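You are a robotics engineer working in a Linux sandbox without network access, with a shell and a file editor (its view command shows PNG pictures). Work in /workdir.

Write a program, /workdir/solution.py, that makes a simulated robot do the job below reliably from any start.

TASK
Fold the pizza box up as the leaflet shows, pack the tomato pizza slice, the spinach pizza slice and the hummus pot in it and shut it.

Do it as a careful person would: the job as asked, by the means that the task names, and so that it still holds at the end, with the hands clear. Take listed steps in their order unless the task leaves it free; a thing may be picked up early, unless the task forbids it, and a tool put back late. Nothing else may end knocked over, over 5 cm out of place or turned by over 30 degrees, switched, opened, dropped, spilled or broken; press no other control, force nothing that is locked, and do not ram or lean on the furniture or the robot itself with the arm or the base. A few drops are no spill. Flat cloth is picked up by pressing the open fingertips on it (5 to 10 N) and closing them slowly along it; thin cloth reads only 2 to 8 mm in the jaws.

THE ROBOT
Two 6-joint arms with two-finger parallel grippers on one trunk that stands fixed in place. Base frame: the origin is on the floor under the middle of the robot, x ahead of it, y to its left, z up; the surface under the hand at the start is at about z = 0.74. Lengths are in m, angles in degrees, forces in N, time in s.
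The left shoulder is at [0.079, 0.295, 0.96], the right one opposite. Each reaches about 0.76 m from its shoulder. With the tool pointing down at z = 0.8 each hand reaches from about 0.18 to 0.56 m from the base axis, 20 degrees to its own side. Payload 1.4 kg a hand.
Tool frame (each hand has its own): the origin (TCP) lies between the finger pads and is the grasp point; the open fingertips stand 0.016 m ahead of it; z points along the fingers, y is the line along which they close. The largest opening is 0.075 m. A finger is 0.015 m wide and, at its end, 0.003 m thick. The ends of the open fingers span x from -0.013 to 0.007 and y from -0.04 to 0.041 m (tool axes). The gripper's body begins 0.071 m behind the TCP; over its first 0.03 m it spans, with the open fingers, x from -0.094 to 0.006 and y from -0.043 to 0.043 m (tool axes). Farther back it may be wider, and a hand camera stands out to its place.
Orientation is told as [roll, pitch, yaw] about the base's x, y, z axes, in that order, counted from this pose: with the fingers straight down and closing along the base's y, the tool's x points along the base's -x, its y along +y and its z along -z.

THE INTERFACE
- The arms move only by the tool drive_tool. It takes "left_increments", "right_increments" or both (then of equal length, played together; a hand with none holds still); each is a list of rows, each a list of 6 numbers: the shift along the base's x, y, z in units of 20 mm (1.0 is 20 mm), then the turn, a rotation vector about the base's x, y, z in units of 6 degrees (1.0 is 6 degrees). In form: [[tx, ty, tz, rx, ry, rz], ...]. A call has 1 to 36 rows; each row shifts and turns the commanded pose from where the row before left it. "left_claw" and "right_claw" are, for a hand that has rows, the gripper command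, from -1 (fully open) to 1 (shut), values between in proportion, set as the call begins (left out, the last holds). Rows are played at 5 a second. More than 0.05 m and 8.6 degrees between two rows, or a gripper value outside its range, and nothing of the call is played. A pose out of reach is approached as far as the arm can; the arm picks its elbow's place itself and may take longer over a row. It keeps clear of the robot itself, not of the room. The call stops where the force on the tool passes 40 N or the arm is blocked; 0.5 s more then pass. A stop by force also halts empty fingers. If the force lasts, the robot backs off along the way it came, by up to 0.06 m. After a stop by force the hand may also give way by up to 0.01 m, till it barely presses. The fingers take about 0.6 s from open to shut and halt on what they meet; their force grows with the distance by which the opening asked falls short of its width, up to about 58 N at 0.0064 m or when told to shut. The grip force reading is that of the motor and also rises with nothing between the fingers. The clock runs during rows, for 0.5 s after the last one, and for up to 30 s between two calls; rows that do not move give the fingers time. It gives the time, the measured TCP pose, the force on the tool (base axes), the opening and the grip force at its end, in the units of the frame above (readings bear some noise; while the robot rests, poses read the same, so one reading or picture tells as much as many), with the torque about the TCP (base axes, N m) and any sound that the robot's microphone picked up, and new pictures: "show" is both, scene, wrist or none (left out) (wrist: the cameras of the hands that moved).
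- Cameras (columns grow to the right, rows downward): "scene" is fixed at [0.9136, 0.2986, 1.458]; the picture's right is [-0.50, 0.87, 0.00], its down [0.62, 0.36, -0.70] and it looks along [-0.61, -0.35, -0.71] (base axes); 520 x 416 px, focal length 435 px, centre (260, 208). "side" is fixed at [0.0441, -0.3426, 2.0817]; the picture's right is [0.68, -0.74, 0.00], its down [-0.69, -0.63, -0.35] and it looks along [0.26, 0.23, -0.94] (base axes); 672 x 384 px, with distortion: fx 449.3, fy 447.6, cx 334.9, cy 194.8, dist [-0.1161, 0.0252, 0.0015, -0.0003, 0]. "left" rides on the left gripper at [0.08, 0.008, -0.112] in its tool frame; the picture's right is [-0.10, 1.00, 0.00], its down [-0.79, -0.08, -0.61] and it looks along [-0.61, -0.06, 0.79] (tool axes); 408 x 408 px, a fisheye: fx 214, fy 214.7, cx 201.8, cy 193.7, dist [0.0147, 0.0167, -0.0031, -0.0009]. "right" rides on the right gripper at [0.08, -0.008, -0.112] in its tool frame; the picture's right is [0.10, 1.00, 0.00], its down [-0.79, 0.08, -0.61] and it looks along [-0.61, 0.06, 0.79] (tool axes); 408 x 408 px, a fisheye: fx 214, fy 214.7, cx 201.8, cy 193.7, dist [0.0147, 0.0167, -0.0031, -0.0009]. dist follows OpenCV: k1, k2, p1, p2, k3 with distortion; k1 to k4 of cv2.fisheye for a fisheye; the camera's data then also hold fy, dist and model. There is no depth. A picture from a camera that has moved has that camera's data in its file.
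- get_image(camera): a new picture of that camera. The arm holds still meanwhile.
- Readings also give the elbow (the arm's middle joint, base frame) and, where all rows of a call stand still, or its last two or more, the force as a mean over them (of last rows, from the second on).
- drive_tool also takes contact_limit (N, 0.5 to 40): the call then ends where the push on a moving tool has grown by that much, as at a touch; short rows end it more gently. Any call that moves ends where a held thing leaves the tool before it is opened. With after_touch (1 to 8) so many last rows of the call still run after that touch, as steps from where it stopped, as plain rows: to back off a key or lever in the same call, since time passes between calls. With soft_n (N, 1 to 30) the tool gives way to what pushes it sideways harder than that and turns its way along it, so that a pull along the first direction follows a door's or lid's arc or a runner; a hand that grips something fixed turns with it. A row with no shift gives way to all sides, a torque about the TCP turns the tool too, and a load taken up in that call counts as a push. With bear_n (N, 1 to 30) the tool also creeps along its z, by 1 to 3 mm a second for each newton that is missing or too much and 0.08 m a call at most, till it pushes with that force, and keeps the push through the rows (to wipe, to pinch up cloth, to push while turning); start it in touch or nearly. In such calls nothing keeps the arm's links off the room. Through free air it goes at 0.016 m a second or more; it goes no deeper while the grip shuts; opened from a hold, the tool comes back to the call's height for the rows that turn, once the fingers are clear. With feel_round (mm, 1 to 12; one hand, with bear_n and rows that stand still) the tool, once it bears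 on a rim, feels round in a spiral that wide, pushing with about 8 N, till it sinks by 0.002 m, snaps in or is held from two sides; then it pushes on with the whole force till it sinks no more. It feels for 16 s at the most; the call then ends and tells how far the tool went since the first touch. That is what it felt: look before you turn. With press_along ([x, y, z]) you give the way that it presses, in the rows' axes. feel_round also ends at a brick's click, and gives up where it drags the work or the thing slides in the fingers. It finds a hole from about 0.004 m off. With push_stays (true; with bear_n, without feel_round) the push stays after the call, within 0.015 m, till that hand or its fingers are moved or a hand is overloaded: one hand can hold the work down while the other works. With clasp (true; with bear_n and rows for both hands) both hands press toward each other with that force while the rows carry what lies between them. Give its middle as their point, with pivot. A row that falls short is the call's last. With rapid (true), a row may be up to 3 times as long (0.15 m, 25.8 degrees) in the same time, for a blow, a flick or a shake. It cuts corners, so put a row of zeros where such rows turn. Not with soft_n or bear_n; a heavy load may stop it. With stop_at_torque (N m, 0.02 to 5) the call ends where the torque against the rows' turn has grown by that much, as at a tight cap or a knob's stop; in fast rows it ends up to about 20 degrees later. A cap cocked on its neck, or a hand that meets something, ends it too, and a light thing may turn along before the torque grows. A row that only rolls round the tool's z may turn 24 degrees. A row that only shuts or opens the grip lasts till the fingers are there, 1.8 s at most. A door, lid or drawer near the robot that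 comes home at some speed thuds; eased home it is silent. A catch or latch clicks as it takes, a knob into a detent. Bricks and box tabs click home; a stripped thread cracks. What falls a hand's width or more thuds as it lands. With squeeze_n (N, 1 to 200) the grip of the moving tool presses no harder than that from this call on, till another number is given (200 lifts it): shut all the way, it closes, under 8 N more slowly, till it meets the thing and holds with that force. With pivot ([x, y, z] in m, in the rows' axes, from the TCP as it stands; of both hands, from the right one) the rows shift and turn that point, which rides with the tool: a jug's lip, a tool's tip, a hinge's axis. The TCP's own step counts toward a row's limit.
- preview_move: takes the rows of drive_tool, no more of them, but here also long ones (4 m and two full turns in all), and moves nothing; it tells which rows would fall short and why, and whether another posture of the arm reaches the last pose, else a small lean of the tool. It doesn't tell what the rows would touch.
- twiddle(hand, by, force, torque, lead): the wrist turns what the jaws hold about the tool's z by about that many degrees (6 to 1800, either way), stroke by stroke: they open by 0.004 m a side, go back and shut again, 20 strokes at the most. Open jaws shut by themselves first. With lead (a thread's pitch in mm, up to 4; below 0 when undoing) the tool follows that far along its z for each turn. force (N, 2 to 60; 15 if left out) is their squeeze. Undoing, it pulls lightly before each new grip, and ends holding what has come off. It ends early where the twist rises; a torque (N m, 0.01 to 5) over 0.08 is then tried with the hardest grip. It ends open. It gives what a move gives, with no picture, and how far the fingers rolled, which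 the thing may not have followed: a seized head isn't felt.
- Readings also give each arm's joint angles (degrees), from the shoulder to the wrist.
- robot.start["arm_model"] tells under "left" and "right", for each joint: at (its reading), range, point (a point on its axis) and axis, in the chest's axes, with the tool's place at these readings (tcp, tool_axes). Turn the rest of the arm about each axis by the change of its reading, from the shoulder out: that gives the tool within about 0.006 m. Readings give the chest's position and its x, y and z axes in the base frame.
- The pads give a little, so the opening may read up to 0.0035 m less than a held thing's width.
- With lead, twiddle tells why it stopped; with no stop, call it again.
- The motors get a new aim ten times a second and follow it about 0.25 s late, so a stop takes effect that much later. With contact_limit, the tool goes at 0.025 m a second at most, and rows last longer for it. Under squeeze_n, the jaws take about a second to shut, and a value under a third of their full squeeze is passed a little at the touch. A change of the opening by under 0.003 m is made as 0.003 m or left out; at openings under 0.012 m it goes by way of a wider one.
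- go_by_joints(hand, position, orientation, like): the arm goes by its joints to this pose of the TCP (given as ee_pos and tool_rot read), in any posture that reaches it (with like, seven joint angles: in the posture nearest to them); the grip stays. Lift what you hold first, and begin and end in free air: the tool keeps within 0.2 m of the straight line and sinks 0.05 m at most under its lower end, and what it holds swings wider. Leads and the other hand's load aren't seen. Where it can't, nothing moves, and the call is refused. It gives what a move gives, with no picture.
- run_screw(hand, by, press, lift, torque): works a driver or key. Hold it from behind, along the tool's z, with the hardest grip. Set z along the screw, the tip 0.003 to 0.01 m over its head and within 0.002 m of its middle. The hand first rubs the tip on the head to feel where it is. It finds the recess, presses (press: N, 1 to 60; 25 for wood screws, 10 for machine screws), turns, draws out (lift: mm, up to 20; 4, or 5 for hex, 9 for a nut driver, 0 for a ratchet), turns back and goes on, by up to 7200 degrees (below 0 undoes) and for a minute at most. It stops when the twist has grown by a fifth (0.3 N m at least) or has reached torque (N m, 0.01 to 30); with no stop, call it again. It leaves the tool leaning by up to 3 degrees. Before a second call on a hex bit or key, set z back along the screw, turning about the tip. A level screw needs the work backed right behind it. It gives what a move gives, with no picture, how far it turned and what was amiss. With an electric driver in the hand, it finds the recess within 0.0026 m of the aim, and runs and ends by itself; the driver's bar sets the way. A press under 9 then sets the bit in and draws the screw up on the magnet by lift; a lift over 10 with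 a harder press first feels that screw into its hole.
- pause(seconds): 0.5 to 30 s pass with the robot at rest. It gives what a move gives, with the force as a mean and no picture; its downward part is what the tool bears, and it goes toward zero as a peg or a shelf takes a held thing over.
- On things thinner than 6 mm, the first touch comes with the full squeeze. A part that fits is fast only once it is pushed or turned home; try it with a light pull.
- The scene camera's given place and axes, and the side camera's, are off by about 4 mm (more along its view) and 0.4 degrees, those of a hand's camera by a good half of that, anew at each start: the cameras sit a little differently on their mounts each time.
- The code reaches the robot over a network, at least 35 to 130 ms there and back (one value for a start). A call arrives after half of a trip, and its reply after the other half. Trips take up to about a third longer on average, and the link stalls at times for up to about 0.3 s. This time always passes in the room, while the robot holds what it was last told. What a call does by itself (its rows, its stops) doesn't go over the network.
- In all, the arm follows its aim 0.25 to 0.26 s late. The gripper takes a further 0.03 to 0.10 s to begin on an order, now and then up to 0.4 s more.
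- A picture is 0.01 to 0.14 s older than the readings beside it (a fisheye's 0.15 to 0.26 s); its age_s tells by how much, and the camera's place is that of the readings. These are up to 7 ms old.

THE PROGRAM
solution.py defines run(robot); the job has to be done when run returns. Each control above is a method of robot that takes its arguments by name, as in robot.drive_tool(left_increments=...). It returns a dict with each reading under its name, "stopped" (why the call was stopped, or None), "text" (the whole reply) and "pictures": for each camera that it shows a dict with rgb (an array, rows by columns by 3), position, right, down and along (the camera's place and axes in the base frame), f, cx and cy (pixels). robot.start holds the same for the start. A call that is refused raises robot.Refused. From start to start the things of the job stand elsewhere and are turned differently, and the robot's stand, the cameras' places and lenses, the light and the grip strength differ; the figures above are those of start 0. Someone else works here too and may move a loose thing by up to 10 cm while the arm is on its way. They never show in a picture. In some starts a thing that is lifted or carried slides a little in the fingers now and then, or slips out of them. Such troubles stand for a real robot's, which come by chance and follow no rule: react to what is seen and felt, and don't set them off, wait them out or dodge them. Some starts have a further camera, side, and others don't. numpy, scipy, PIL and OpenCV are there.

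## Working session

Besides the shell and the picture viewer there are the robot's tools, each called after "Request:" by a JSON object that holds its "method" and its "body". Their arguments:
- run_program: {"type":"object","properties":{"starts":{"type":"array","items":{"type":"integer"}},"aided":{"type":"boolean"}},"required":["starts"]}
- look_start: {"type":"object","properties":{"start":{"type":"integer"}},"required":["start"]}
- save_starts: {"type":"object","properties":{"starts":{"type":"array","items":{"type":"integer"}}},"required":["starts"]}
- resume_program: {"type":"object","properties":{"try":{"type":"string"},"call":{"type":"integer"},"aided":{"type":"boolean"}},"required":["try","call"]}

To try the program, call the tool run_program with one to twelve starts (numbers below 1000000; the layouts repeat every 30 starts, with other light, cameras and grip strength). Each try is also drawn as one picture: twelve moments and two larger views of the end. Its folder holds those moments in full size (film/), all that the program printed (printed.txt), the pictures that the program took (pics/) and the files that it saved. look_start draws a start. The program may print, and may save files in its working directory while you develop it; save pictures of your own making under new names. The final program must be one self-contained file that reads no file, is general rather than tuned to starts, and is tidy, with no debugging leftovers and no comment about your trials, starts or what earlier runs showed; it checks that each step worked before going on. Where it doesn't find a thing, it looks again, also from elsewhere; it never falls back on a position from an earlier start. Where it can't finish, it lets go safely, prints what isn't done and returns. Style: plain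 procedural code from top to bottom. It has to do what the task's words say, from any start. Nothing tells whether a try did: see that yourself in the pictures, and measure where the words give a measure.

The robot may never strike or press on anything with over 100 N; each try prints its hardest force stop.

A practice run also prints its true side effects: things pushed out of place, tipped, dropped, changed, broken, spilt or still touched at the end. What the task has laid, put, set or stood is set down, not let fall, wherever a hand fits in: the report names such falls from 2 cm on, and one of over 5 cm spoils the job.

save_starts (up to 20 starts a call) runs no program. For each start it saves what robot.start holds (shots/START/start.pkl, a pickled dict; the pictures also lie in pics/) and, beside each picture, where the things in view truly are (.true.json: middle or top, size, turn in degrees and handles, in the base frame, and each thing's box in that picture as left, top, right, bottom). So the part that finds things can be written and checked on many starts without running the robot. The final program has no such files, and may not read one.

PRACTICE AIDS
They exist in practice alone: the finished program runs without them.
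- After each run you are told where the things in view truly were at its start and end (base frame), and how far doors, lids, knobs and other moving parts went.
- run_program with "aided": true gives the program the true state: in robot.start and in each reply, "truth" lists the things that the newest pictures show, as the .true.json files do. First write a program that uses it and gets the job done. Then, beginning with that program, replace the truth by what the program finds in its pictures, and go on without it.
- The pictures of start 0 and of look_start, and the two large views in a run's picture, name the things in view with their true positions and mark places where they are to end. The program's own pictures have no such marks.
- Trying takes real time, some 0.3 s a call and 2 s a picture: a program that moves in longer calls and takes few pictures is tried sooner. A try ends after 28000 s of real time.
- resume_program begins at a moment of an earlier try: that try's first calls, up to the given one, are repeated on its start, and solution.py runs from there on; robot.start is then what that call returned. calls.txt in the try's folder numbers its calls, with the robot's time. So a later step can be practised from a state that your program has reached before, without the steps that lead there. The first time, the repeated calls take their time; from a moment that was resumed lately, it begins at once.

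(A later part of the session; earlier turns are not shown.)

View /workdir/tmp/m.png

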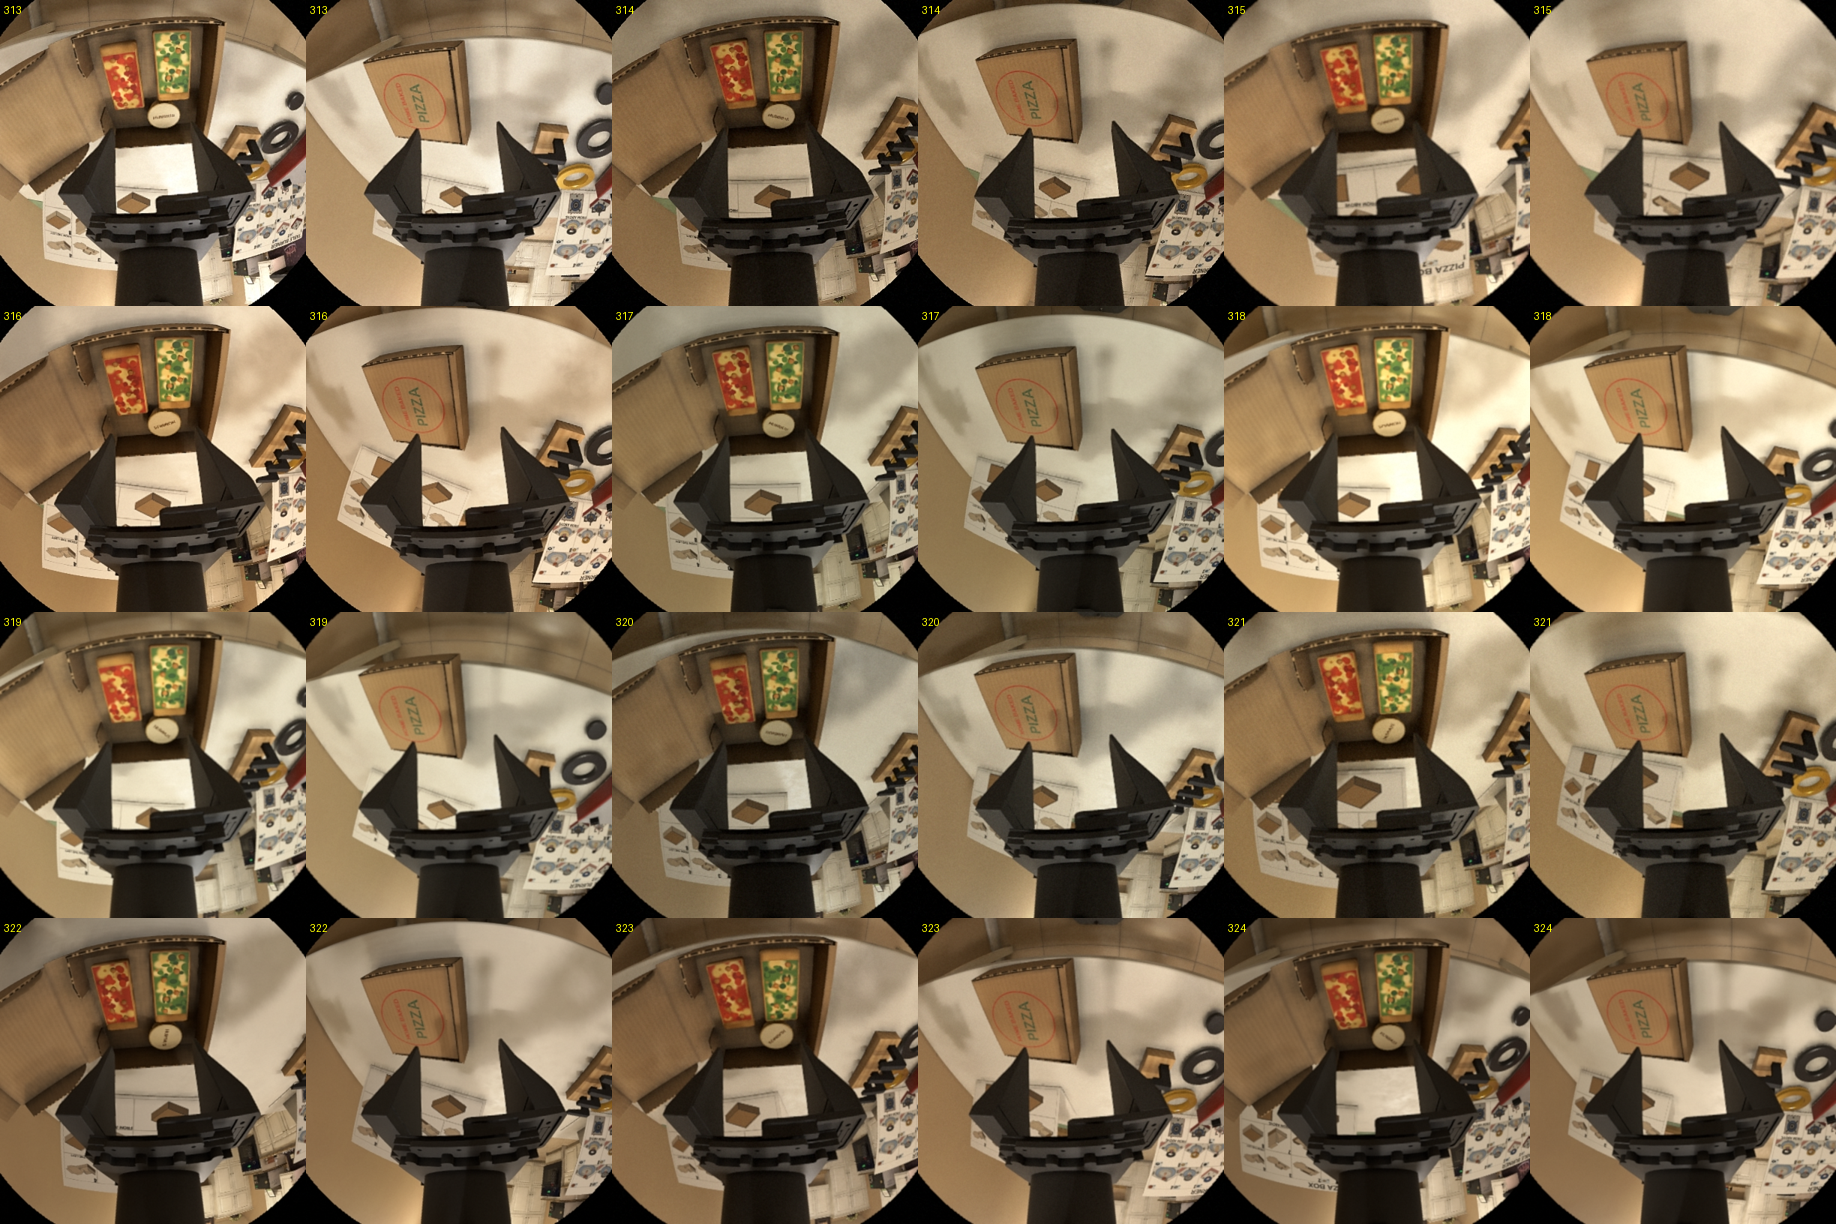

